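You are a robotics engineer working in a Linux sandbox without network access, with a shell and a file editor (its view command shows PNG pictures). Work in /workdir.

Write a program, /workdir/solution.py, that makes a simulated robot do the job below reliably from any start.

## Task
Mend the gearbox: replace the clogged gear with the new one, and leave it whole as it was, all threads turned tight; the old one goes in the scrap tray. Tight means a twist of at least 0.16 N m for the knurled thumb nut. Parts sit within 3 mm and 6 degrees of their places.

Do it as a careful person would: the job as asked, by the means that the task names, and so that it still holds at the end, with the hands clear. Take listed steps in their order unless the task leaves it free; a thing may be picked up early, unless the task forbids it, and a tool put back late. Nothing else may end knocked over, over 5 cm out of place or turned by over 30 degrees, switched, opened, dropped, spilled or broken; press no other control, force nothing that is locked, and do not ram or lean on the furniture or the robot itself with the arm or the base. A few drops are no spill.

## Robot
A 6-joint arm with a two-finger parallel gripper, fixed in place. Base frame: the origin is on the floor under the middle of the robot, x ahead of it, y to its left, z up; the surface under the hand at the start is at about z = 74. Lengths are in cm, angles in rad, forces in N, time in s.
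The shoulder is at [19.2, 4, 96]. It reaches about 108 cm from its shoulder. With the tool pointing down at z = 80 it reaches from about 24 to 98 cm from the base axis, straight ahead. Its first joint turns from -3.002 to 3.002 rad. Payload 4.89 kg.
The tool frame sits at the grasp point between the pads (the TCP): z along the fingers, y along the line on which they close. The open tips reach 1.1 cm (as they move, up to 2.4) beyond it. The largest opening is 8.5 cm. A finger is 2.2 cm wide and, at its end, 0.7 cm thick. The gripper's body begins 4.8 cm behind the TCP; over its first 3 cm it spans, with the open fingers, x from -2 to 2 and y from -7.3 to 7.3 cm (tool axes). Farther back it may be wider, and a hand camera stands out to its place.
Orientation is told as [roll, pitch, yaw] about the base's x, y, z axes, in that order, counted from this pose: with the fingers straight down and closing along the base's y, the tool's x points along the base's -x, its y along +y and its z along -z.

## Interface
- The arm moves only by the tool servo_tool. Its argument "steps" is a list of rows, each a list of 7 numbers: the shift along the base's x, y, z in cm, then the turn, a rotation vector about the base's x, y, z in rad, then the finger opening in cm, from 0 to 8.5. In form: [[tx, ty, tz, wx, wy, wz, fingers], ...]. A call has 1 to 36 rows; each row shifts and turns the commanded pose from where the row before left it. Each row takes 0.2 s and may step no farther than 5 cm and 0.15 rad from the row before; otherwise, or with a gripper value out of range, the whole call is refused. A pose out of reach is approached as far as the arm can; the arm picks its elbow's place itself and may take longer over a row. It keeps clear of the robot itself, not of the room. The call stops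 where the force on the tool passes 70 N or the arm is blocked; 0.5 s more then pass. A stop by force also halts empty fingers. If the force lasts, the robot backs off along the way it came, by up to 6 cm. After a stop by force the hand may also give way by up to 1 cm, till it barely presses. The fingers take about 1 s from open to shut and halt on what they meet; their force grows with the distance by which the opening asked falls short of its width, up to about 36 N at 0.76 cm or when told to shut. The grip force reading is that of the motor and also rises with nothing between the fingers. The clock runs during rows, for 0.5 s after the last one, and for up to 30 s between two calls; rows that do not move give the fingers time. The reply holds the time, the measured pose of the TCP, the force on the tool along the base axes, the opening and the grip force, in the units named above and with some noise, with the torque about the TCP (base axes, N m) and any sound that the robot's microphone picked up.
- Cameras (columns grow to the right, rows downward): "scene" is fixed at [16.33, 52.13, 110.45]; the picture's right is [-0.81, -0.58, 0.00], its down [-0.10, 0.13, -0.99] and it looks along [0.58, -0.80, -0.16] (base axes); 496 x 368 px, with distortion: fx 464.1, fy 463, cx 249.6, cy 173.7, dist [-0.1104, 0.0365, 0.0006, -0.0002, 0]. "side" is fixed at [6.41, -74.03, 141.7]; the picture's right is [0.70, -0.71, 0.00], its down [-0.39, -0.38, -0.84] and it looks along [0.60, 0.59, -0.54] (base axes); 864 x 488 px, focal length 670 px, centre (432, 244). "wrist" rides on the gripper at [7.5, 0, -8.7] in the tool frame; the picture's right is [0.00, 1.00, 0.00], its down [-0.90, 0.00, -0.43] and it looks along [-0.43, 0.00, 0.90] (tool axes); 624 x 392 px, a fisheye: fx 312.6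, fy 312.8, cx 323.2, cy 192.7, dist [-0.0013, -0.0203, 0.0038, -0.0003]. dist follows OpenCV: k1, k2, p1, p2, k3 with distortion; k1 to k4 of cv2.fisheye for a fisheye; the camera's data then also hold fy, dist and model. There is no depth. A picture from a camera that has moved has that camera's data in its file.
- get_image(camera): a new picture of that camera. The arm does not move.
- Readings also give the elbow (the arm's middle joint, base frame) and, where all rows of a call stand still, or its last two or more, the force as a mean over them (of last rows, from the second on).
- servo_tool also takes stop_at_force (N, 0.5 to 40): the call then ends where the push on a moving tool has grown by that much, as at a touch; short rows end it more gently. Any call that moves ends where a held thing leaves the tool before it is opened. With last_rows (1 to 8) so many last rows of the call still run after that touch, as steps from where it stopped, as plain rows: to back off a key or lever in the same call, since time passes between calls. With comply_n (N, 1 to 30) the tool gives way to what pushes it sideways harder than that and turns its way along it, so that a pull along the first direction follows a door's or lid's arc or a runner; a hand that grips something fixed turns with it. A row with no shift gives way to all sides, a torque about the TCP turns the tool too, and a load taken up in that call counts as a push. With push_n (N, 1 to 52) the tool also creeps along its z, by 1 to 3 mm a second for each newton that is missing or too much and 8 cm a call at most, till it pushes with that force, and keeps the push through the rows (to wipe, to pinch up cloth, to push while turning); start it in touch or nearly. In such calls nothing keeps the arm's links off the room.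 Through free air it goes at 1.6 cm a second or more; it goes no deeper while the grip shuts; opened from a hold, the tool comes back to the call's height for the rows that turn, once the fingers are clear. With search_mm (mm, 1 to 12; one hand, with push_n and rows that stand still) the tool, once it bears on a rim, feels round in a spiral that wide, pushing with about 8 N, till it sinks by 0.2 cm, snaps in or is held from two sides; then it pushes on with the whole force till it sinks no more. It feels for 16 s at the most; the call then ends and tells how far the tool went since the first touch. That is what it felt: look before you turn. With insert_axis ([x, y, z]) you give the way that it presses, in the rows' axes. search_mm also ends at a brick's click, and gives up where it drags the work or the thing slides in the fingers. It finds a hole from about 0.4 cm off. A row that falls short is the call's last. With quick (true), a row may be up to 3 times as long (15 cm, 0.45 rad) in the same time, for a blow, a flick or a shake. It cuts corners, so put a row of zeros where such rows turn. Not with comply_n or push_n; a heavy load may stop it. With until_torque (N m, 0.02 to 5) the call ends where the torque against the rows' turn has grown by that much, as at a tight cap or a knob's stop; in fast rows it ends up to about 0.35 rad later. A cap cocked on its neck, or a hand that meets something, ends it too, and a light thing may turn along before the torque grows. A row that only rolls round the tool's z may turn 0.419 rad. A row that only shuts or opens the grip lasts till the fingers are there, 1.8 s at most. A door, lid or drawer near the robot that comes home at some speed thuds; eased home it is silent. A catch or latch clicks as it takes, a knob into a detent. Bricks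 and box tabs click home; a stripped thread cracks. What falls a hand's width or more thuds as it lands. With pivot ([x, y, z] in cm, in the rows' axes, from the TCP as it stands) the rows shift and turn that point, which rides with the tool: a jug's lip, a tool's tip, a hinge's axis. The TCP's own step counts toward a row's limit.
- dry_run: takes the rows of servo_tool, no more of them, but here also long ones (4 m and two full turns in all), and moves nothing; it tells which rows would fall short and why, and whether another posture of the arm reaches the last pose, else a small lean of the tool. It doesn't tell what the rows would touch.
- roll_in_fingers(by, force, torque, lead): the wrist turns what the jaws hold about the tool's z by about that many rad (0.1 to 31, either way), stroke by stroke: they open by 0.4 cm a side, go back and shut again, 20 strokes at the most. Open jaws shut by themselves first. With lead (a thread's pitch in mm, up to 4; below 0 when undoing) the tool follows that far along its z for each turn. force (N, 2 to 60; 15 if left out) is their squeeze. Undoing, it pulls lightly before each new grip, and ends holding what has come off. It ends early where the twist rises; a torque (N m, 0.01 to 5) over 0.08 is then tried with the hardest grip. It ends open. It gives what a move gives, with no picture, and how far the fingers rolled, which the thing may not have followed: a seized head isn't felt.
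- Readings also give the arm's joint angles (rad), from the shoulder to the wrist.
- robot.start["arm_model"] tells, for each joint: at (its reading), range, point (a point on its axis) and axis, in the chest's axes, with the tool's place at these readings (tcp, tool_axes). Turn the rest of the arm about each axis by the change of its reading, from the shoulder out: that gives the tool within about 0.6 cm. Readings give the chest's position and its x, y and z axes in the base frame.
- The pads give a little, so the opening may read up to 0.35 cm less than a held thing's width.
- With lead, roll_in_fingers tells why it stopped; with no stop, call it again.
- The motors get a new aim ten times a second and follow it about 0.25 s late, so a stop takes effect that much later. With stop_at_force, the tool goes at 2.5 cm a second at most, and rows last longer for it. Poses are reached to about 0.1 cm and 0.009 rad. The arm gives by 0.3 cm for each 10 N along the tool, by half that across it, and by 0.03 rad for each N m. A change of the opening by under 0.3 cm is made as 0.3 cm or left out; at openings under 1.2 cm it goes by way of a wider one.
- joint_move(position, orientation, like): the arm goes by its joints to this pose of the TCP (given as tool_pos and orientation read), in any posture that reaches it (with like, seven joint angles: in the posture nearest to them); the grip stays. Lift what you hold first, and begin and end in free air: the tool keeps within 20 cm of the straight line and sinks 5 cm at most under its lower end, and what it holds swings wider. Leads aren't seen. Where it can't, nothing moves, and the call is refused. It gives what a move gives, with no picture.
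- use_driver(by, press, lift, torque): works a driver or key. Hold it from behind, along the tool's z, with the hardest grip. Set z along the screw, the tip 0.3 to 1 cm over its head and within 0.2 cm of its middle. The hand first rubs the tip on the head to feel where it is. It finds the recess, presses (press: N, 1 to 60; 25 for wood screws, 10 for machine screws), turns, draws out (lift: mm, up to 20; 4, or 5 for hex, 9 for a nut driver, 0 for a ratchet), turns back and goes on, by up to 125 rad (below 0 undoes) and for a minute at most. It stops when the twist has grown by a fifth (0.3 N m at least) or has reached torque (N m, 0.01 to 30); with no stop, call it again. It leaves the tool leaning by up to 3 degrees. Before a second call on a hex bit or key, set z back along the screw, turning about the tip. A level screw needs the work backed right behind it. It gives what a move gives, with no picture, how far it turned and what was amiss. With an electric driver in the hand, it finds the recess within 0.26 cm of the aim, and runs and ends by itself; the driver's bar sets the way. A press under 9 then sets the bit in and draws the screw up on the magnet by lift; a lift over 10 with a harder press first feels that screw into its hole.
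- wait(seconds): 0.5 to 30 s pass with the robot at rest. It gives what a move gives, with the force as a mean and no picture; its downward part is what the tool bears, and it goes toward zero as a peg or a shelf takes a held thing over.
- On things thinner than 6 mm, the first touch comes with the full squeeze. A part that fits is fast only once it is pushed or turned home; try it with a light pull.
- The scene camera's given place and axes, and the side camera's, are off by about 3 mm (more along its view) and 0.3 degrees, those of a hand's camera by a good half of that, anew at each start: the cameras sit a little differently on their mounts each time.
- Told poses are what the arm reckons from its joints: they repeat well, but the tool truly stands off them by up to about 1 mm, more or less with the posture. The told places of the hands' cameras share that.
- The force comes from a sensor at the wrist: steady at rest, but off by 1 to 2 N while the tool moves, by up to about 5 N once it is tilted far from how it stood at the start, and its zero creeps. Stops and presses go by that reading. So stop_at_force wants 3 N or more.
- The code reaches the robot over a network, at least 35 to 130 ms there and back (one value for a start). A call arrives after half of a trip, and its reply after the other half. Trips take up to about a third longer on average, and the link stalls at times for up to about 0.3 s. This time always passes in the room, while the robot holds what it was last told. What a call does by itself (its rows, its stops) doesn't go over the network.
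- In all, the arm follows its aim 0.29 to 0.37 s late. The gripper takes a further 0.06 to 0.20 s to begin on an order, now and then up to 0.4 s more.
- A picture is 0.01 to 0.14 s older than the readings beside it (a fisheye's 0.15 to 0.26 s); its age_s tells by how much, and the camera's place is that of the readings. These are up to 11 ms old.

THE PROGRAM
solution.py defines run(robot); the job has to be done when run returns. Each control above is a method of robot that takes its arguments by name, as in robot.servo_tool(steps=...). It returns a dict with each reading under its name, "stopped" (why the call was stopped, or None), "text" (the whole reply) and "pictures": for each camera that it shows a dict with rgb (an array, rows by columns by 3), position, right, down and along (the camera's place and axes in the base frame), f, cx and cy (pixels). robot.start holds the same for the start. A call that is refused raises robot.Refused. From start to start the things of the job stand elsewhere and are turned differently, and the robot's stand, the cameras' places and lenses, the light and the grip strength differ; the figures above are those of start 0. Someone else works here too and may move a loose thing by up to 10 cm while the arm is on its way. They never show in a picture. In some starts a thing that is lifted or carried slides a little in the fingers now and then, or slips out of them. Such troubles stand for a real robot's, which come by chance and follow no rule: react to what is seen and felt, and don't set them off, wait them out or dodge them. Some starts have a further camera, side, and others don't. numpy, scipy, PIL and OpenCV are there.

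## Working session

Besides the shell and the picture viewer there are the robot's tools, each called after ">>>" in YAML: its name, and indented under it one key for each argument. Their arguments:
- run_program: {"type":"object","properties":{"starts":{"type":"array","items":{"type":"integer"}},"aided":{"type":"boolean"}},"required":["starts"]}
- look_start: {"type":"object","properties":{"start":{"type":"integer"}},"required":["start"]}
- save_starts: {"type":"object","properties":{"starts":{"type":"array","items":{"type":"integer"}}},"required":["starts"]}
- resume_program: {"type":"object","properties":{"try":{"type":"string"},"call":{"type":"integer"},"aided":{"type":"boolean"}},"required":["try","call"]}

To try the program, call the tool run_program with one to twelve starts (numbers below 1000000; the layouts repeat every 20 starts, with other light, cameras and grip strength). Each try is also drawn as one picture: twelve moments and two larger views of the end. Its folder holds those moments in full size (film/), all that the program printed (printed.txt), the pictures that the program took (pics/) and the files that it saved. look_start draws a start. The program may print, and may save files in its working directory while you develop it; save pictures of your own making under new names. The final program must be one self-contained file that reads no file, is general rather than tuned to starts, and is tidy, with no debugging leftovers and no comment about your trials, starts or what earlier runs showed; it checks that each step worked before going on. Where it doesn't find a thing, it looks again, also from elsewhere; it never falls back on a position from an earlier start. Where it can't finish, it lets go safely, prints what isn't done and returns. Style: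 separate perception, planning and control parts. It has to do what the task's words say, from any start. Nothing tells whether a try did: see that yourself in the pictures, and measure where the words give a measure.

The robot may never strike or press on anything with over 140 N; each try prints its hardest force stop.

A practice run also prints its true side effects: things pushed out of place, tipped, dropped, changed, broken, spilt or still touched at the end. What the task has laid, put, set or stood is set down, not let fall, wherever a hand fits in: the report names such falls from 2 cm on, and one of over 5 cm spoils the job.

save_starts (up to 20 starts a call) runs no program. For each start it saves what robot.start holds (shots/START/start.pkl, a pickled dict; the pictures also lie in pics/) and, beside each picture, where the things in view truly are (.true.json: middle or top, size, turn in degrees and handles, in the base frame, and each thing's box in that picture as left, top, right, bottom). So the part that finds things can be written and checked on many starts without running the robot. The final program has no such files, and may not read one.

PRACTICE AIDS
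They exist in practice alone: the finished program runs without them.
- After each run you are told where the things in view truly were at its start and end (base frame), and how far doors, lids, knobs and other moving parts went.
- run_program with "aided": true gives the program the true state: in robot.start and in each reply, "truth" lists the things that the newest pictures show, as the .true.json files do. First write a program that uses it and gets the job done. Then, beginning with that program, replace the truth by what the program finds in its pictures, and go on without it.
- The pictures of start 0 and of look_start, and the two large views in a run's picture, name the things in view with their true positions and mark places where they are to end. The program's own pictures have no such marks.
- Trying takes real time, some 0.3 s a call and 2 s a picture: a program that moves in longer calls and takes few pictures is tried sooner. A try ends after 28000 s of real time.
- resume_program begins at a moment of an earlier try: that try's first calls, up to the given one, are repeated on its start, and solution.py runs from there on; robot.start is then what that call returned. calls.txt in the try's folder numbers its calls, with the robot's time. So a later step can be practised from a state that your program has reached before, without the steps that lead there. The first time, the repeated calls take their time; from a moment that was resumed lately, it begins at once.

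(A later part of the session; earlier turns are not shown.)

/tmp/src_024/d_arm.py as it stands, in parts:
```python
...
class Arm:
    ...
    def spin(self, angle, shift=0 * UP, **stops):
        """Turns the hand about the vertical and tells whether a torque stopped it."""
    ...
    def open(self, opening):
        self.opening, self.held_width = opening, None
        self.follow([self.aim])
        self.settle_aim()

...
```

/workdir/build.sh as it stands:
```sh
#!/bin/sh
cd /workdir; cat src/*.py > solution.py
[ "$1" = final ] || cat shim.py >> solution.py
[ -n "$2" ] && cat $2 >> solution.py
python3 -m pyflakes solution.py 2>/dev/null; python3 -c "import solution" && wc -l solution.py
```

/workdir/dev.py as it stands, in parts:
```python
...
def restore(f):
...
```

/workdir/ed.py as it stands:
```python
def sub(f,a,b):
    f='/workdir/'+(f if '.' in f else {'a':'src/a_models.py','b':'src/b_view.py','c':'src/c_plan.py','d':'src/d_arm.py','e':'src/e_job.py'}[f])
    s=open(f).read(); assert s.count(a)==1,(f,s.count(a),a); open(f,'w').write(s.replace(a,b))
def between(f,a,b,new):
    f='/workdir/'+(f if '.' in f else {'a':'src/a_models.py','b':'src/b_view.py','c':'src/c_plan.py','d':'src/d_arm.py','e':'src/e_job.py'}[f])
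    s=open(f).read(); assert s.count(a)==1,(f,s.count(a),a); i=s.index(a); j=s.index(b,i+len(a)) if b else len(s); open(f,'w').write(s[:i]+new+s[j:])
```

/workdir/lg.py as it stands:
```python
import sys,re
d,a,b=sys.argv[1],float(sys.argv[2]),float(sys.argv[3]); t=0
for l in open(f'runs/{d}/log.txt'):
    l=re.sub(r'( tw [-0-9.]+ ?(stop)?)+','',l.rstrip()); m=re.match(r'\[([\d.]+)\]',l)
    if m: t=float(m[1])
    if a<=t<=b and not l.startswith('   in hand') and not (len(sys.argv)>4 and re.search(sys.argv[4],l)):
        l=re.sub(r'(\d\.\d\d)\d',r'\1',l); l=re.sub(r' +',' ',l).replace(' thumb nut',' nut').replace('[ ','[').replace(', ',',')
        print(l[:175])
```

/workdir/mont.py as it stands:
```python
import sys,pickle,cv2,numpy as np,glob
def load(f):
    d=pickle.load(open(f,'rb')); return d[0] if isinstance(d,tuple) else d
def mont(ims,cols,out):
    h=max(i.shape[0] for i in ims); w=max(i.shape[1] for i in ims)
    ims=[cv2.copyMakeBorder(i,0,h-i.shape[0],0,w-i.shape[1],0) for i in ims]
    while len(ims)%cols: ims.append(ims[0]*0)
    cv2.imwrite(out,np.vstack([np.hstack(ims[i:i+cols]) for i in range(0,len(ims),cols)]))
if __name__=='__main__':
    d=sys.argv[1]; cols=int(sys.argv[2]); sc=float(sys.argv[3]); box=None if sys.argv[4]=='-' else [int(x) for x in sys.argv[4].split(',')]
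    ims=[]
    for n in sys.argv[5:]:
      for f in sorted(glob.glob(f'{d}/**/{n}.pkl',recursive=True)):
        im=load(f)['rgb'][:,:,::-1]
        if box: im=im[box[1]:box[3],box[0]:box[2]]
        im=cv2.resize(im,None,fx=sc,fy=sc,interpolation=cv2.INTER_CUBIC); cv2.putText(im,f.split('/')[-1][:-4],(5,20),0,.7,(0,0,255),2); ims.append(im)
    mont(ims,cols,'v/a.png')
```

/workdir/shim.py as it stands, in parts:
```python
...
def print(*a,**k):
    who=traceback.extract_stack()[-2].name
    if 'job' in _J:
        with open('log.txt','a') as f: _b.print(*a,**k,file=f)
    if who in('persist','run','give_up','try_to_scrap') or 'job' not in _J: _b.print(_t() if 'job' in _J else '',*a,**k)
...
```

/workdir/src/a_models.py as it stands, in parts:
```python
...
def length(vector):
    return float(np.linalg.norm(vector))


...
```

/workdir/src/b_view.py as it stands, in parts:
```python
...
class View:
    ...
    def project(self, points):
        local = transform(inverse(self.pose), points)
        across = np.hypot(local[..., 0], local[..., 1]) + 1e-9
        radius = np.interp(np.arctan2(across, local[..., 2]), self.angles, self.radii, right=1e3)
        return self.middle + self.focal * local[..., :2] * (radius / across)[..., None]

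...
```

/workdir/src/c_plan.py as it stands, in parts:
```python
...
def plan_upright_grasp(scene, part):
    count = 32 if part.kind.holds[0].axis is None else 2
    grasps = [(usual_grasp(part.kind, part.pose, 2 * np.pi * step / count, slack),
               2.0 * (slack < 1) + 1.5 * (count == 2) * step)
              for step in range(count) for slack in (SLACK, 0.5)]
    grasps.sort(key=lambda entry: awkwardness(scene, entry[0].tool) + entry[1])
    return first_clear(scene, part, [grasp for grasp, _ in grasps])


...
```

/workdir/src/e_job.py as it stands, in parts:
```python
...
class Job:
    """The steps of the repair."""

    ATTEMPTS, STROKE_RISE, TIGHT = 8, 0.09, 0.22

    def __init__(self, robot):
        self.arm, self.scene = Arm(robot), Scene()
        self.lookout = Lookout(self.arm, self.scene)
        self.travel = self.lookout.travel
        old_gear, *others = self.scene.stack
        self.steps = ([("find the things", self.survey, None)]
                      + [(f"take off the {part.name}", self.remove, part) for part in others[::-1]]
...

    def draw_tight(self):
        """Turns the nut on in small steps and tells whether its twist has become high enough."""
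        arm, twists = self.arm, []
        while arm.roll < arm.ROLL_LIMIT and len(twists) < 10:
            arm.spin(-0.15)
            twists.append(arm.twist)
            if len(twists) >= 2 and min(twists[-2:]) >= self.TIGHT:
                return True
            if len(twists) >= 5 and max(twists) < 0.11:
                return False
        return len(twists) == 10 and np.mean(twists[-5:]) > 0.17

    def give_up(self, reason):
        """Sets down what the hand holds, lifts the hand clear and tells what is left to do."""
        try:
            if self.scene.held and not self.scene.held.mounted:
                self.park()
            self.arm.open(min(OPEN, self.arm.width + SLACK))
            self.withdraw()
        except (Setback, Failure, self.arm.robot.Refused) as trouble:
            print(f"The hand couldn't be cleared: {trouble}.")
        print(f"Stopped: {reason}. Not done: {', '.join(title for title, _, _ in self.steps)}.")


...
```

>>> run_program:
  starts: [100,101,102,103,104,105,106,107,108,109,110,111]

```text
start 100: the program ran to its end; ended at 807 s after 398 calls; force stops 0; side effects: none; picture: runs/027_start100/film.png
truly, at the start (base frame, cm): new gear middle [63.8, -30.4, 74.7], turned 106.0 degrees; filament guide middle [63.0, -15.7, 80.7], turned -90.0 degrees; large reduction gear middle [63.0, -15.0, 82.4], turned -90.0 degrees; gear cover middle [63.0, -15.0, 82.6], turned -90.0 degrees; bracket fan middle [63.0, -15.0, 84.4], turned -90.0 degrees; knurled thumb nut middle [58.8, -15.0, 85.2], turned -90.0 degrees; knurled thumb nut middle [67.2, -15.0, 85.2], turned -90.0 degrees; clogged gear middle [63.0, -15.0, 80.5], turned -90.0 degrees; scrap tray top [69.0, -45.0, 74.4], turned -90.0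 degrees
truly, at the end (base frame, cm): new gear middle [63.0, -15.0, 80.5], turned 167.0 degrees; filament guide middle [63.0, -15.7, 80.7], turned -90.0 degrees; large reduction gear middle [63.0, -15.0, 82.4], turned -90.0 degrees; gear cover middle [63.0, -15.0, 82.6], turned -90.0 degrees; bracket fan middle [63.0, -15.0, 84.4], turned -90.0 degrees; knurled thumb nut middle [58.8, -14.9, 85.2], turned -4.0 degrees; knurled thumb nut middle [67.2, -14.9, 85.2], turned -53.0 degrees; clogged gear middle [68.7, -45.0, 75.1], turned -149.0 degrees; scrap tray top [69.0, -45.0, 74.4], turned -90.0 degrees; scrap tray middle [69.0, -45.0, 75.5], turned -90.0 degrees
[806.7] The gearbox is mended.

start 101: the program ran to its end; ended at 869 s after 400 calls; force stops 0; side effects: none; picture: runs/027_start101/film.png
truly, at the start (base frame, cm): new gear middle [66.8, -17.1, 74.7], turned -135.0 degrees; filament guide middle [58.0, -10.7, 80.7], turned -90.0 degrees; large reduction gear middle [58.0, -10.0, 82.4], turned -90.0 degrees; gear cover middle [58.0, -10.0, 82.6], turned -90.0 degrees; bracket fan middle [58.0, -10.0, 84.4], turned -90.0 degrees; knurled thumb nut middle [53.8, -10.0, 85.2], turned -90.0 degrees; knurled thumb nut middle [62.2, -10.0, 85.2], turned -90.0 degrees; scrap tray top [64.0, -40.0, 74.4], turned -90.0 degrees
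truly, at the end (base frame, cm): new gear middle [58.0, -10.0, 80.5], turned -62.0 degrees; filament guide middle [58.0, -10.8, 80.7], turned -90.0 degrees; large reduction gear middle [58.0, -10.0, 82.4], turned -90.0 degrees; gear cover middle [58.0, -10.0, 82.6], turned -90.0 degrees; bracket fan middle [58.0, -10.0, 84.4], turned -90.0 degrees; knurled thumb nut middle [53.8, -9.9, 85.2], turned 1.0 degrees; knurled thumb nut middle [62.2, -9.9, 85.2], turned 4.0 degrees; clogged gear middle [64.5, -40.9, 75.1], turned -149.0 degrees; scrap tray top [64.0, -40.0, 74.4], turned -90.0 degrees; scrap tray middle [64.0, -40.0, 75.5], turned -90.0 degrees; leaflet middle [81.6, -6.4, 87.3], turned -86.0 degrees
[868.5] The gearbox is mended.

start 102: the program ran to its end; ended at 1124 s after 523 calls; force stops 0; side effects: none; picture: runs/027_start102/film.png
truly, at the start (base frame, cm): new gear middle [79.8, -3.4, 74.7], turned 88.0 degrees; filament guide middle [63.0, -10.7, 80.7], turned -90.0 degrees; large reduction gear middle [63.0, -10.0, 82.4], turned -90.0 degrees; gear cover middle [63.0, -10.0, 82.6], turned -90.0 degrees; bracket fan middle [63.0, -10.0, 84.4], turned -90.0 degrees; knurled thumb nut middle [58.8, -10.0, 85.2], turned -90.0 degrees; knurled thumb nut middle [67.2, -10.0, 85.2], turned -90.0 degrees; scrap tray top [69.0, -40.0, 74.4], turned -90.0 degrees
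truly, at the end (base frame, cm): new gear middle [63.0, -10.0, 80.5], turned 149.0 degrees; filament guide middle [63.0, -10.8, 80.7], turned -90.0 degrees; large reduction gear middle [63.0, -10.0, 82.4], turned -90.0 degrees; gear cover middle [63.1, -10.0, 82.6], turned -90.0 degrees; bracket fan middle [63.0, -10.0, 84.4], turned -90.0 degrees; knurled thumb nut middle [58.8, -9.9, 85.2], turned 27.0 degrees; knurled thumb nut middle [67.2, -10.0, 85.2], turned 3.0 degrees; clogged gear middle [68.7, -40.4, 75.1], turned -150.0 degrees; scrap tray top [69.0, -40.0, 74.4], turned -90.0 degrees; scrap tray middle [69.0, -40.0, 75.5], turned -90.0 degrees; leaflet middle [93.9, -16.4, 87.3], turned -94.0 degrees
[319.8] take off the gear cover: it slipped out of the fingers
[630.2] fit the filament guide: it slipped out of the fingers
[908.4] fit the second thumb nut: it slipped out of the fingers
[1124.3] The gearbox is mended.

start 103: the program ran to its end; ended at 827 s after 408 calls; force stops 0; side effects: none; picture: runs/027_start103/film.png
truly, at the start (base frame, cm): new gear middle [62.0, -40.8, 74.7], turned -75.0 degrees; filament guide middle [53.0, -20.7, 80.7], turned -90.0 degrees; large reduction gear middle [53.0, -20.0, 82.4], turned -90.0 degrees; gear cover middle [53.0, -20.0, 82.6], turned -90.0 degrees; bracket fan middle [53.0, -20.0, 84.4], turned -90.0 degrees; knurled thumb nut middle [48.8, -20.0, 85.2], turned -90.0 degrees; knurled thumb nut middle [57.2, -20.0, 85.2], turned -90.0 degrees; scrap tray top [59.0, -50.0, 74.4], turned -90.0 degrees
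truly, at the end (base frame, cm): new gear middle [53.0, -20.0, 80.5], turned 54.0 degrees; filament guide middle [53.0, -20.7, 80.7], turned -90.0 degrees; large reduction gear middle [53.0, -19.9, 82.4], turned -90.0 degrees; gear cover middle [52.9, -19.9, 82.6], turned -90.0 degrees; bracket fan middle [53.0, -20.0, 84.4], turned -90.0 degrees; knurled thumb nut middle [48.8, -19.9, 85.2], turned -8.0 degrees; knurled thumb nut middle [57.2, -20.0, 85.2], turned -3.0 degrees; clogged gear middle [58.7, -50.0, 75.1], turned -150.0 degrees; scrap tray top [59.0, -50.0, 74.4], turned -90.0 degrees; scrap tray middle [59.0, -50.0, 75.5], turned -90.0 degrees
[826.6] The gearbox is mended.

start 104: the program ran to its end; ended at 799 s after 396 calls; force stops 0; side effects: none; picture: runs/027_start104/film.png
truly, at the start (base frame, cm): new gear middle [65.8, -13.9, 74.7], turned 37.0 degrees; filament guide middle [68.0, -25.7, 80.7], turned -90.0 degrees; large reduction gear middle [68.0, -25.0, 82.4], turned -90.0 degrees; gear cover middle [68.0, -25.0, 82.6], turned -90.0 degrees; bracket fan middle [68.0, -25.0, 84.4], turned -90.0 degrees; knurled thumb nut middle [63.8, -25.0, 85.2], turned -90.0 degrees; knurled thumb nut middle [72.2, -25.0, 85.2], turned -90.0 degrees; scrap tray top [74.0, -55.0, 74.4], turned -90.0 degrees
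truly, at the end (base frame, cm): new gear middle [68.0, -24.9, 80.5], turned 155.0 degrees; filament guide middle [68.0, -25.7, 80.7], turned -90.0 degrees; large reduction gear middle [68.0, -25.0, 82.4], turned -90.0 degrees; gear cover middle [68.1, -25.0, 82.6], turned -90.0 degrees; bracket fan middle [68.1, -24.9, 84.4], turned -90.0 degrees; knurled thumb nut middle [63.8, -24.9, 85.2], turned -4.0 degrees; knurled thumb nut middle [72.2, -24.9, 85.2], turned -1.0 degrees; clogged gear middle [74.0, -55.1, 75.1], turned -150.0 degrees; scrap tray top [74.0, -55.0, 74.4], turned -90.0 degrees; scrap tray middle [74.0, -55.0, 75.5], turned -90.0 degrees
[798.9] The gearbox is mended.

start 105: the program ran to its end; ended at 813 s after 407 calls; force stops 0; side effects: none; picture: runs/027_start105/film.png
truly, at the start (base frame, cm): new gear middle [61.5, -27.2, 74.7], turned 172.0 degrees; filament guide middle [63.0, -15.7, 80.7], turned -90.0 degrees; large reduction gear middle [63.0, -15.0, 82.4], turned -90.0 degrees; gear cover middle [63.0, -15.0, 82.6], turned -90.0 degrees; bracket fan middle [63.0, -15.0, 84.4], turned -90.0 degrees; knurled thumb nut middle [58.8, -15.0, 85.2], turned -90.0 degrees; knurled thumb nut middle [67.2, -15.0, 85.2], turned -90.0 degrees; scrap tray top [69.0, -45.0, 74.4], turned -90.0 degrees
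truly, at the end (base frame, cm): new gear middle [63.0, -14.9, 80.5], turned -126.0 degrees; filament guide middle [63.0, -15.7, 80.7], turned -90.0 degrees; large reduction gear middle [63.0, -15.0, 82.4], turned -90.0 degrees; gear cover middle [63.1, -15.0, 82.6], turned -90.0 degrees; bracket fan middle [63.0, -14.9, 84.4], turned -90.0 degrees; knurled thumb nut middle [58.8, -14.9, 85.2], turned -12.0 degrees; knurled thumb nut middle [67.2, -14.9, 85.2], turned -8.0 degrees; clogged gear middle [68.7, -45.8, 75.1], turned -150.0 degrees; scrap tray top [69.0, -45.0, 74.4], turned -90.0 degrees; scrap tray middle [69.0, -45.0, 75.5], turned -90.0 degrees; leaflet middle [87.2, -22.1, 87.3], turned -94.0 degrees
[812.5] The gearbox is mended.

start 106: the program ran to its end; ended at 935 s after 445 calls; force stops 0; side effects: none; picture: runs/027_start106/film.png
truly, at the start (base frame, cm): new gear middle [55.5, -0.1, 74.7], turned 24.0 degrees; filament guide middle [58.0, -10.7, 80.7], turned -90.0 degrees; large reduction gear middle [58.0, -10.0, 82.4], turned -90.0 degrees; gear cover middle [58.0, -10.0, 82.6], turned -90.0 degrees; bracket fan middle [58.0, -10.0, 84.4], turned -90.0 degrees; knurled thumb nut middle [53.8, -10.0, 85.2], turned -90.0 degrees; knurled thumb nut middle [62.2, -10.0, 85.2], turned -90.0 degrees; clogged gear middle [58.0, -10.0, 80.5], turned -90.0 degrees; scrap tray top [64.0, -40.0, 74.4], turned -90.0 degrees; scrap tray middle [64.0, -40.0, 75.5], turned -90.0 degrees
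truly, at the end (base frame, cm): new gear middle [58.0, -9.9, 80.5], turned 153.0 degrees; filament guide middle [58.0, -10.8, 80.7], turned -90.0 degrees; large reduction gear middle [58.0, -10.0, 82.4], turned -90.0 degrees; gear cover middle [58.1, -9.9, 82.6], turned -90.0 degrees; bracket fan middle [58.0, -9.9, 84.4], turned -90.0 degrees; knurled thumb nut middle [53.8, -10.0, 85.2], turned -2.0 degrees; knurled thumb nut middle [62.2, -10.0, 85.2], turned 7.0 degrees; clogged gear middle [63.9, -39.8, 75.1], turned -147.0 degrees; scrap tray top [64.0, -40.0, 74.4], turned -90.0 degrees; scrap tray middle [64.0, -40.0, 75.5], turned -90.0 degrees
[262.3] take off the first thumb nut: it slipped out of the fingers
[623.5] fit the gear cover: it slipped out of the fingers
[935.4] The gearbox is mended.

start 107: the program ran to its end; ended at 830 s after 399 calls; force stops 0; side effects: none; picture: runs/027_start107/film.png
truly, at the start (base frame, cm): new gear middle [69.7, -16.3, 74.7], turned 134.0 degrees; filament guide middle [73.0, -5.7, 80.7], turned -90.0 degrees; large reduction gear middle [73.0, -5.0, 82.4], turned -90.0 degrees; gear cover middle [73.0, -5.0, 82.6], turned -90.0 degrees; bracket fan middle [73.0, -5.0, 84.4], turned -90.0 degrees; knurled thumb nut middle [68.8, -5.0, 85.2], turned -90.0 degrees; knurled thumb nut middle [77.2, -5.0, 85.2], turned -90.0 degrees; clogged gear middle [73.0, -5.0, 80.5], turned -90.0 degrees; scrap tray top [79.0, -35.0, 74.4], turned -90.0 degrees; scrap tray middle [79.0, -35.0, 75.5], turned -90.0 degrees
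truly, at the end (base frame, cm): new gear middle [73.0, -5.0, 80.5], turned -164.0 degrees; filament guide middle [73.0, -5.8, 80.7], turned -90.0 degrees; large reduction gear middle [73.0, -5.0, 82.4], turned -90.0 degrees; gear cover middle [73.0, -5.0, 82.6], turned -90.0 degrees; bracket fan middle [73.0, -5.0, 84.4], turned -90.0 degrees; knurled thumb nut middle [68.8, -5.0, 85.2], turned -2.0 degrees; knurled thumb nut middle [77.2, -5.0, 85.2], turned -2.0 degrees; clogged gear middle [78.7, -35.0, 75.1], turned -150.0 degrees; scrap tray top [79.0, -35.0, 74.4], turned -90.0 degrees; scrap tray middle [79.0, -35.0, 75.5], turned -90.0 degrees; leaflet middle [104.5, -6.5, 87.3], turned -74.0 degrees
[830.1] The gearbox is mended.

start 108: the program ran to its end; ended at 1053 s after 495 calls; force stops 0; side effects: none; picture: runs/027_start108/film.png
truly, at the start (base frame, cm): new gear middle [56.9, 8.2, 74.7], turned 126.0 degrees; filament guide middle [63.0, -5.7, 80.7], turned -90.0 degrees; large reduction gear middle [63.0, -5.0, 82.4], turned -90.0 degrees; gear cover middle [63.0, -5.0, 82.6], turned -90.0 degrees; bracket fan middle [63.0, -5.0, 84.4], turned -90.0 degrees; knurled thumb nut middle [58.8, -5.0, 85.2], turned -90.0 degrees; knurled thumb nut middle [67.2, -5.0, 85.2], turned -90.0 degrees; scrap tray top [69.0, -35.0, 74.4], turned -90.0 degrees
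truly, at the end (base frame, cm): new gear middle [63.0, -5.0, 80.5], turned -173.0 degrees; filament guide middle [63.0, -5.7, 80.7], turned -90.0 degrees; large reduction gear middle [63.0, -5.0, 82.4], turned -90.0 degrees; gear cover middle [63.0, -4.9, 82.6], turned -90.0 degrees; bracket fan middle [63.0, -4.9, 84.4], turned -90.0 degrees; knurled thumb nut middle [58.8, -4.9, 85.2], turned -169.0 degrees; knurled thumb nut middle [67.2, -4.9, 85.2], turned -27.0 degrees; clogged gear middle [67.1, -37.4, 75.1], turned -147.0 degrees; scrap tray top [69.0, -35.0, 74.4], turned -90.0 degrees; scrap tray middle [69.0, -35.0, 75.5], turned -90.0 degrees
[264.4] take off the first thumb nut: it slipped out of the fingers
[620.6] scrap the clogged gear: it slipped out of the fingers
[1053.2] The gearbox is mended.

start 109: the program ran to its end; ended at 1021 s after 474 calls; force stops 0; side effects: none; picture: runs/027_start109/film.png
truly, at the start (base frame, cm): new gear middle [45.0, -9.5, 74.7], turned 93.0 degrees; filament guide middle [63.0, -15.7, 80.7], turned -90.0 degrees; large reduction gear middle [63.0, -15.0, 82.4], turned -90.0 degrees; gear cover middle [63.0, -15.0, 82.6], turned -90.0 degrees; bracket fan middle [63.0, -15.0, 84.4], turned -90.0 degrees; knurled thumb nut middle [58.8, -15.0, 85.2], turned -90.0 degrees; knurled thumb nut middle [67.2, -15.0, 85.2], turned -90.0 degrees; scrap tray top [69.0, -45.0, 74.4], turned -90.0 degrees
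truly, at the end (base frame, cm): new gear middle [63.0, -15.0, 80.5], turned -89.0 degrees; filament guide middle [63.1, -15.7, 80.7], turned -90.0 degrees; large reduction gear middle [63.0, -15.0, 82.4], turned -90.0 degrees; gear cover middle [63.0, -15.0, 82.6], turned -90.0 degrees; bracket fan middle [63.0, -15.0, 84.4], turned -90.0 degrees; knurled thumb nut middle [58.8, -15.0, 85.2], turned -5.0 degrees; knurled thumb nut middle [67.2, -15.0, 85.2], turned -19.0 degrees; clogged gear middle [69.0, -45.0, 75.1], turned -150.0 degrees; scrap tray top [69.0, -45.0, 74.4], turned -90.0 degrees; scrap tray middle [69.0, -45.0, 75.5], turned -90.0 degrees; leaflet middle [95.9, -22.5, 87.3], turned -76.0 degrees
[471.0] fit the new gear: it slipped out of the fingers
[1021.4] The gearbox is mended.

start 110: the program ran to its end; ended at 816 s after 397 calls; force stops 0; side effects: none; picture: runs/027_start110/film.png
truly, at the start (base frame, cm): new gear middle [83.9, -23.7, 74.7], turned 71.0 degrees; filament guide middle [73.0, -15.7, 80.7], turned -90.0 degrees; large reduction gear middle [73.0, -15.0, 82.4], turned -90.0 degrees; gear cover middle [73.0, -15.0, 82.6], turned -90.0 degrees; bracket fan middle [73.0, -15.0, 84.4], turned -90.0 degrees; knurled thumb nut middle [68.8, -15.0, 85.2], turned -90.0 degrees; knurled thumb nut middle [77.2, -15.0, 85.2], turned -90.0 degrees; scrap tray top [79.0, -45.0, 74.4], turned -90.0 degrees
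truly, at the end (base frame, cm): new gear middle [73.0, -15.0, 80.5], turned 121.0 degrees; filament guide middle [72.9, -15.7, 80.7], turned -90.0 degrees; large reduction gear middle [73.0, -15.0, 82.4], turned -90.0 degrees; gear cover middle [73.0, -15.0, 82.6], turned -90.0 degrees; bracket fan middle [73.1, -15.1, 84.4], turned -90.0 degrees; knurled thumb nut middle [68.8, -15.0, 85.2], turned 4.0 degrees; knurled thumb nut middle [77.2, -15.0, 85.2], turned 2.0 degrees; clogged gear middle [78.6, -45.4, 75.1], turned -149.0 degrees; scrap tray top [79.0, -45.0, 74.4], turned -90.0 degrees; scrap tray middle [79.0, -45.0, 75.5], turned -90.0 degrees; leaflet middle [103.9, -15.5, 87.3], turned -82.0 degrees
[815.9] The gearbox is mended.

start 111: the program ran to its end; ended at 1001 s after 478 calls; force stops 0; side effects: none; picture: runs/027_start111/film.png
truly, at the start (base frame, cm): new gear middle [52.4, -34.8, 74.7], turned -173.0 degrees; filament guide middle [58.0, -20.7, 80.7], turned -90.0 degrees; large reduction gear middle [58.0, -20.0, 82.4], turned -90.0 degrees; gear cover middle [58.0, -20.0, 82.6], turned -90.0 degrees; bracket fan middle [58.0, -20.0, 84.4], turned -90.0 degrees; knurled thumb nut middle [53.8, -20.0, 85.2], turned -90.0 degrees; knurled thumb nut middle [62.2, -20.0, 85.2], turned -90.0 degrees; scrap tray top [64.0, -50.0, 74.4], turned -90.0 degrees
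truly, at the end (base frame, cm): new gear middle [58.0, -20.0, 80.5], turned -111.0 degrees; filament guide middle [58.1, -20.7, 80.7], turned -90.0 degrees; large reduction gear middle [58.0, -19.9, 82.4], turned -90.0 degrees; gear cover middle [58.0, -20.0, 82.6], turned -90.0 degrees; bracket fan middle [57.9, -20.0, 84.4], turned 90.0 degrees; knurled thumb nut middle [53.8, -20.0, 85.2], turned -62.0 degrees; knurled thumb nut middle [62.2, -20.0, 85.2], turned -2.0 degrees; clogged gear middle [63.6, -50.3, 75.1], turned -150.0 degrees; scrap tray top [64.0, -50.0, 74.4], turned -90.0 degrees; scrap tray middle [64.0, -50.0, 75.5], turned -90.0 degrees; leaflet middle [87.8, -29.4, 87.3], turned -72.0 degrees
[387.5] take off the filament guide: it slipped out of the fingers
[392.8] take off the filament guide: it lies on its seat
[621.8] fit the fan bracket: it slipped out of the fingers
[1000.5] The gearbox is mended.
```

```bash
cd /workdir; cat > tw.py <<'E'
import sys,re,glob
for d in sorted(glob.glob(f'runs/{sys.argv[1]}')):
    L=[re.findall(r' tw ([-0-9.]+)',l) for l in open(d+'/log.txt') if ' tw ' in l]
    print(d[5:],[[float(x) for x in l[-4:]] for l in L if len(l)>1])
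E
python3 tw.py '027*'; python3 lg.py 027_start111 610 800 'on_seat' | cut -c1-140 | head -24
```

```text
027_start100 [[-0.14, 0.22, 0.26], [0.14, 0.19, 0.3, 0.3]]
027_start101 [[-0.1, 0.2, 0.26, 0.3], [-0.1, 0.19, 0.26, 0.29]]
027_start102 [[-0.09, 0.19, 0.25, 0.27], [0.17, 0.18, 0.24, 0.26]]
027_start103 [[0.11, 0.17, 0.24, 0.34], [0.25, 0.21, 0.22, 0.29]]
027_start104 [[-0.19, 0.2, 0.26, 0.28], [-0.16, 0.21, 0.24, 0.26]]
027_start105 [[0.17, 0.21, 0.28, 0.34], [0.23, 0.2, 0.34, 0.37]]
027_start106 [[-0.1, 0.18, 0.26, 0.28], [0.1, 0.2, 0.25, 0.31]]
027_start107 [[0.14, 0.19, 0.24, 0.23], [0.19, 0.16, 0.25, 0.3]]
027_start108 [[0.17, 0.19, 0.25, 0.29], [0.17, 0.18, 0.25, 0.33]]
027_start109 [[0.14, 0.21, 0.28, 0.27], [-0.19, 0.18, 0.23, 0.27]]
027_start110 [[0.16, 0.21, 0.29, 0.34], [-0.07, 0.16, 0.23, 0.29]]
027_start111 [[0.14, 0.16, 0.26, 0.28], [0.19, 0.24, 0.14, 0.14]]
[616.0] grip 4.0 32.2 miss [-0.01 0.03 -0.00]
fit the fan bracket: it slipped out of the fingers
[621.8] DROP fan bracket at [57.5,-17.52,91.49] stopped in row 7: the held thing left the tool; the commanded pose is now the measured one [
[623.6] == s16 fit the fan bracket
 p36 leads fan bracket: [[60.5,-9.5,74.7],[63.4,-43.3,74.7]] []
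 p39 anyhow 3 views at [60.81 -8.58 74.68]: [60.68 -9.29 74.68] yaw -1.91 tilt 3.14 e 0.70 c 0.99 cpu 10
[651.9] located fan bracket [60.68 -9.29 74.68] yaw -1.90 tilt 3.14 []
[674.7] grip 2.2 31.8 miss [0.01 -0.01 -0.00]
[676.0] free grasp fan bracket w 2.18 lean 1.05 heading 1.24 -> tilt 1.05 lean 1.04
[691.4] touch(3.5) at [44.71,-42.3,82.24] left 1.95 [2.2,-1.1,2.3]
 p40 leads fan bracket: [[46.6,-39.6,74.7]] []
 p43 anyhow 3 views at [46.28 -39.79 74.68]: [46.68 -39.47 74.68] yaw 0.95 tilt 0.00 e 0.97 c 0.91 cpu 6
[725.9] located fan bracket [46.68 -39.47 74.68] yaw 0.95 tilt 0.00 []
[744.0] grip 4.0 31.3 miss [0.01 -0.00 0.02 ]
 p44 in_fingers: d [0.04 0.01 -0.10] w [0. -0.01 0.00] e 0.76 c 0.97
[757.0] touch(4) at [57.97,-19.94,86.23] left 0.62 [0.0,-0.7,1.5]
[761.5] == s17 fit the first nut
 p46 confirm: d [0.03 0.00 -0. ] w [-0. 0. 0.00] e 0.86 c 0.99
[766.7] located first nut [42.96 -18.53 75.24] yaw -0.00 tilt 0.00 []
[772.1] grip 2.35 32.2 miss [0.02 0.03 -0. ]
 p47 in_fingers: d [-0.03 0.00 0.06] w [-0. 0.01 0. ] e 0.90 c 0.90
[786.9] touch(4) at [62.2,-19.97,88.24] left 0.68 [-0.7,-0.5,0.1]
[793.9] pull False 88.14 [-1.4,0.2,4.3]
```

View /workdir/runs/027_start111/film.png

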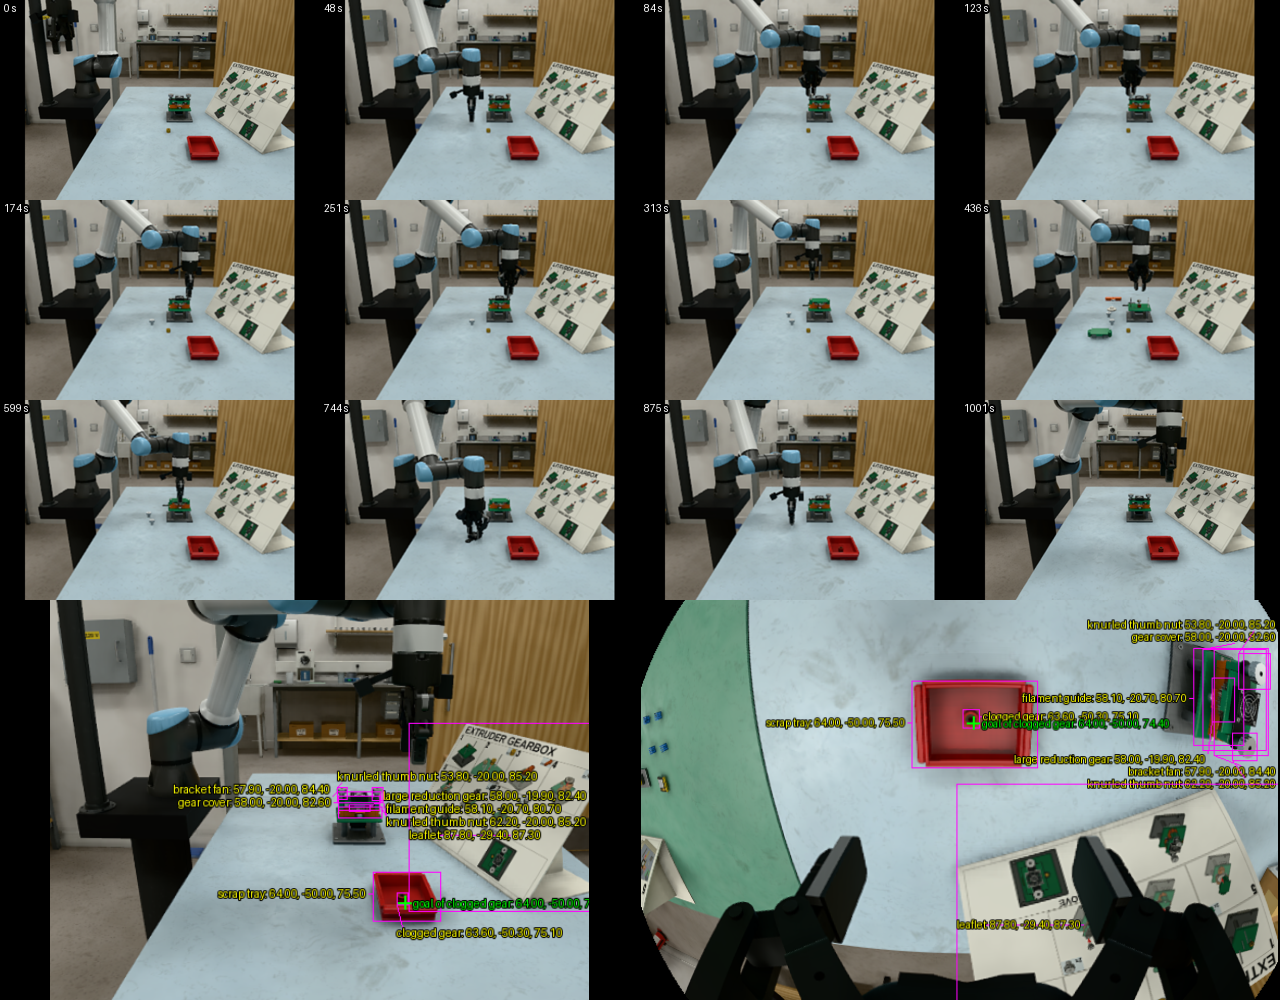

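```bash
cd /workdir; grep " tw " runs/027_start111/log.txt | cut -c1-300; for d in runs/02[247]*; do f=$d/log.txt; [ -f $f ] || f=$d/printed.txt; echo -n "${d:5} "; grep -o "grip 2.3[0-9]* [0-9.]*" $f | tail -1 | cut -d' ' -f3 | tr '\n' ' '; grep -E "( tw [-0-9.]+ ?(stop)?){5,}" -o $f | sed 's/ tw//g' | tr '\n' '|'; echo; done | awk 'NF>2'
```

```text
 tw -0.13 stop tw 0.14  tw 0.16  tw 0.26  tw 0.28    p48 on_seat first thumb nut: d [-0.037 -0.02   0.085] w [ 0.002 -0.     0.   ] e 0.91 c 0.87 []
 tw -0.14 stop tw 0.11  tw 0.17  tw 0.1  tw 0.21  tw 0.27  tw 0.17  tw 0.21  tw 0.3  tw -0.22 stop tw 0.16  tw 0.25  tw 0.21  tw 0.09  tw 0.22  tw 0.2  tw 0.19  tw 0.24  tw 0.14  tw 0.14    p51 on_seat second thumb nut: d [-0.051  0.008  0.113] w [-0.002 -0.004 -0.   ] e 0.93 c 1.00 []
022_start10 34.6  -0.1 stop 0.14  0.14  0.24  0.28 |
022_start11 40.9  0.0 stop 0.14  0.18  0.27  0.3 |
022_start13 33.9  -0.01 stop 0.12  0.13  0.15  0.21  0.25  0.31 |
022_start14 30.6  -0.11 stop 0.14  0.19  0.22  0.28 |
022_start4 31.1  -0.11 stop 0.17  0.19  0.29  0.25 | -0.07 stop 0.1  0.17  0.21  0.26  0.25 |
022_start5 31.5  -0.12 stop 0.15  0.19  0.27  0.27 |
022_start7 35.2  -0.07 stop 0.13  0.21  0.22  0.18  0.27  0.3 |
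022_start8 32.4  -0.06 stop 0.17  0.21  0.22  0.3 |
024_start0 35.3  -0.11 stop 0.11  0.13  0.18  0.26  0.18  0.15  0.25  0.25 | -0.08 stop 0.13  0.14  0.21  0.23  0.24 |
024_start16 40.5  -0.15 stop 0.14  -0.2 stop 0.22  0.23 | -0.05 stop 0.09  0.13  0.16  0.22  0.29 |
024_start17 36.2  -0.1 stop 0.13  0.23  0.21  0.17  0.27  0.29 | -0.03 stop 0.12  0.2  0.25  0.33 |
024_start18 40.6  -0.12 stop 0.15  0.14  0.23  0.27 | -0.15 stop 0.18  0.21  0.33  0.3 |
024_start19 32.8  -0.1 stop 0.11  0.16  0.23  0.26 |
024_start2 37.9  -0.08 stop 0.15  0.15  0.24  0.3 | -0.08 stop 0.15  0.19  0.24  0.3 |
024_start3 33.7  -0.07 stop 0.2  0.2  0.31  0.32 | -0.01 stop 0.16  0.16  0.26  0.32 |
024_start30 37.0  -0.1 stop 0.16  0.21  0.25  0.22 | -0.08 stop 0.19  -0.13 stop 0.22  0.29 |
027_start100 38.8  -0.07 stop 0.14  0.19  0.3  0.3 |
027_start102 34.7  -0.06 stop 0.11  0.17  0.18  0.24  0.26 |
027_start103 34.7  -0.11 stop 0.11  0.17  0.24  0.34 | -0.07 stop 0.13  0.16  0.19  0.21  0.25  0.21  0.22  0.29 |
027_start105 43.8  -0.12 stop 0.1  0.17  0.21  0.28  0.34 | -0.18 stop 0.23  0.2  0.34  0.37 |
027_start106 35.2  -0.07 stop 0.1  0.2  0.25  0.31 |
027_start107 40.7  -0.1 stop 0.14  0.19  0.24  0.23 | -0.12 stop 0.19  0.16  0.25  0.3 |
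027_start108 42.8  -0.08 stop 0.17  0.19  0.25  0.29 | -0.1 stop 0.17  0.18  0.25  0.33 |
027_start109 40.3  -0.11 stop 0.1  0.14  0.21  0.28  0.27 |
027_start110 42.8  -0.06 stop 0.16  0.21  0.29  0.34 |
027_start111 32.0  -0.13 stop 0.14  0.16  0.26  0.28 | -0.14 stop 0.11  0.17  0.1  0.21  0.27  0.17  0.21  0.3  -0.22 stop 0.16  0.25  0.21  0.09  0.22  0.2  0.19  0.24  0.14  0.14 |
```

```bash
cd /workdir; python3 - <<'E'
from ed import *
between('e','    def draw_tight(self):','    def give_up','''    def draw_tight(self):
        """Turns the nut on in small steps and tells whether its twist has become high enough.

        The highest readings count: the nut stays where they left it when the fingers slide on."""
        arm, twists = self.arm, [0.0]
        for step in range(10):
            if arm.roll >= arm.ROLL_LIMIT or (step == 5 and twists[-1] < 0.11):
                return False
            arm.spin(-0.15)
            twists = sorted([*twists, arm.twist])
            if np.mean(twists[-2:]) >= self.AMPLY_TIGHT:
                return True
        return np.mean(twists[-3:]) >= self.TIGHT

''')
sub('e','ATTEMPTS, STROKE_RISE, TIGHT = 8, 0.09, 0.22','''ATTEMPTS, STROKE_RISE = 8, 0.09
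    TIGHT, AMPLY_TIGHT = 0.21, 0.25  # in N m: 0.16 is asked, and the readings are noisy''')
E
python3 - <<'E'
from dev import *
ims=[]
def crop(f,pt,r=5.5):
    s,v,st=restore(f); im=v.raw[:,:,::-1].astype(np.uint8); x,y=v.project(np.array(pt)).astype(int); k=int(r*312/length(v.eye-pt))
    im=cv2.copyMakeBorder(im,300,300,300,300,0)[y+300-k:y+300+k,x+300-k:x+300+k]
    return cv2.resize(np.clip((im/255.)**.6*255,0,255).astype(np.uint8),(380,380),interpolation=cv2.INTER_CUBIC)
d='runs/027_start111'
for k in (3,4,5,51): ims.append(crop(f'{d}/p{k:03d}.pkl',(58,-20,84.)))
for k in (37,38,39): ims.append(crop(f'{d}/p{k:03d}.pkl',(60.7,-9.3,74.7)))
for k in (41,): ims.append(crop(f'{d}/p{k:03d}.pkl',(46.7,-39.5,74.7)))
s,v,st=restore('runs/024_start30/p014.pkl'); t=[t['centre'] for t in st['truth'] if 'cover' in t['name']][0]
for k in (12,13,14): ims.append(crop(f'runs/024_start30/p{k:03d}.pkl',np.array(t)))
ims.append(crop(f'{d}/p042.pkl',(46.7,-39.5,74.7)))
mont(ims,4,'/tmp/a.png')
E
```

```text
(no output)
```

View /tmp/a.png

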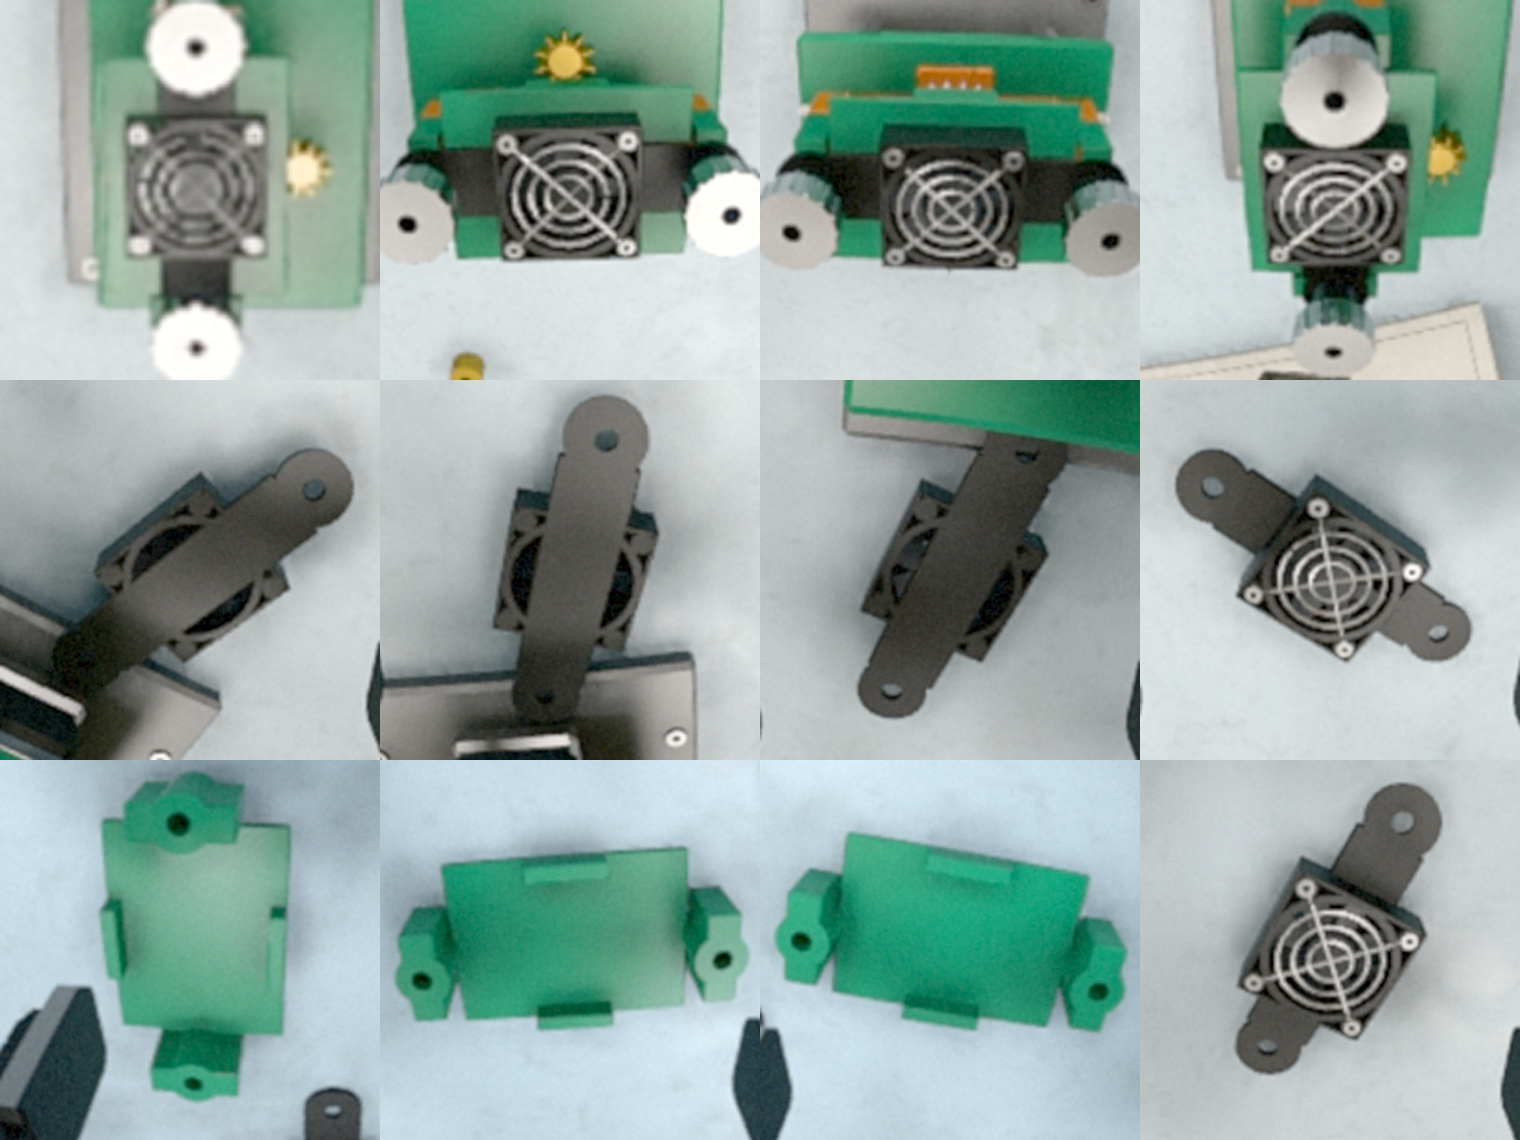

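```bash
cd /workdir; python3 - <<'E'
from ed import *
sub('c','2.0 * (slack < 1) + 1.5 * (count == 2) * step)','2.0 * (slack < 1) + 1.5 * (part.kind.symmetry == 1) * step)')
E
cat > /tmp/extra.py <<'E'
INJECT=dict(p={'nut':.15,'bracket':.2,'cover':.2,'large gear':.2,'guide':.2,'clogged gear':.25,'new gear':.25},each=1,tilted=.6,seed=1)
E
./build.sh dev /tmp/extra.py; cp -r src /tmp/src_028
```

```text
1963 solution.py
```

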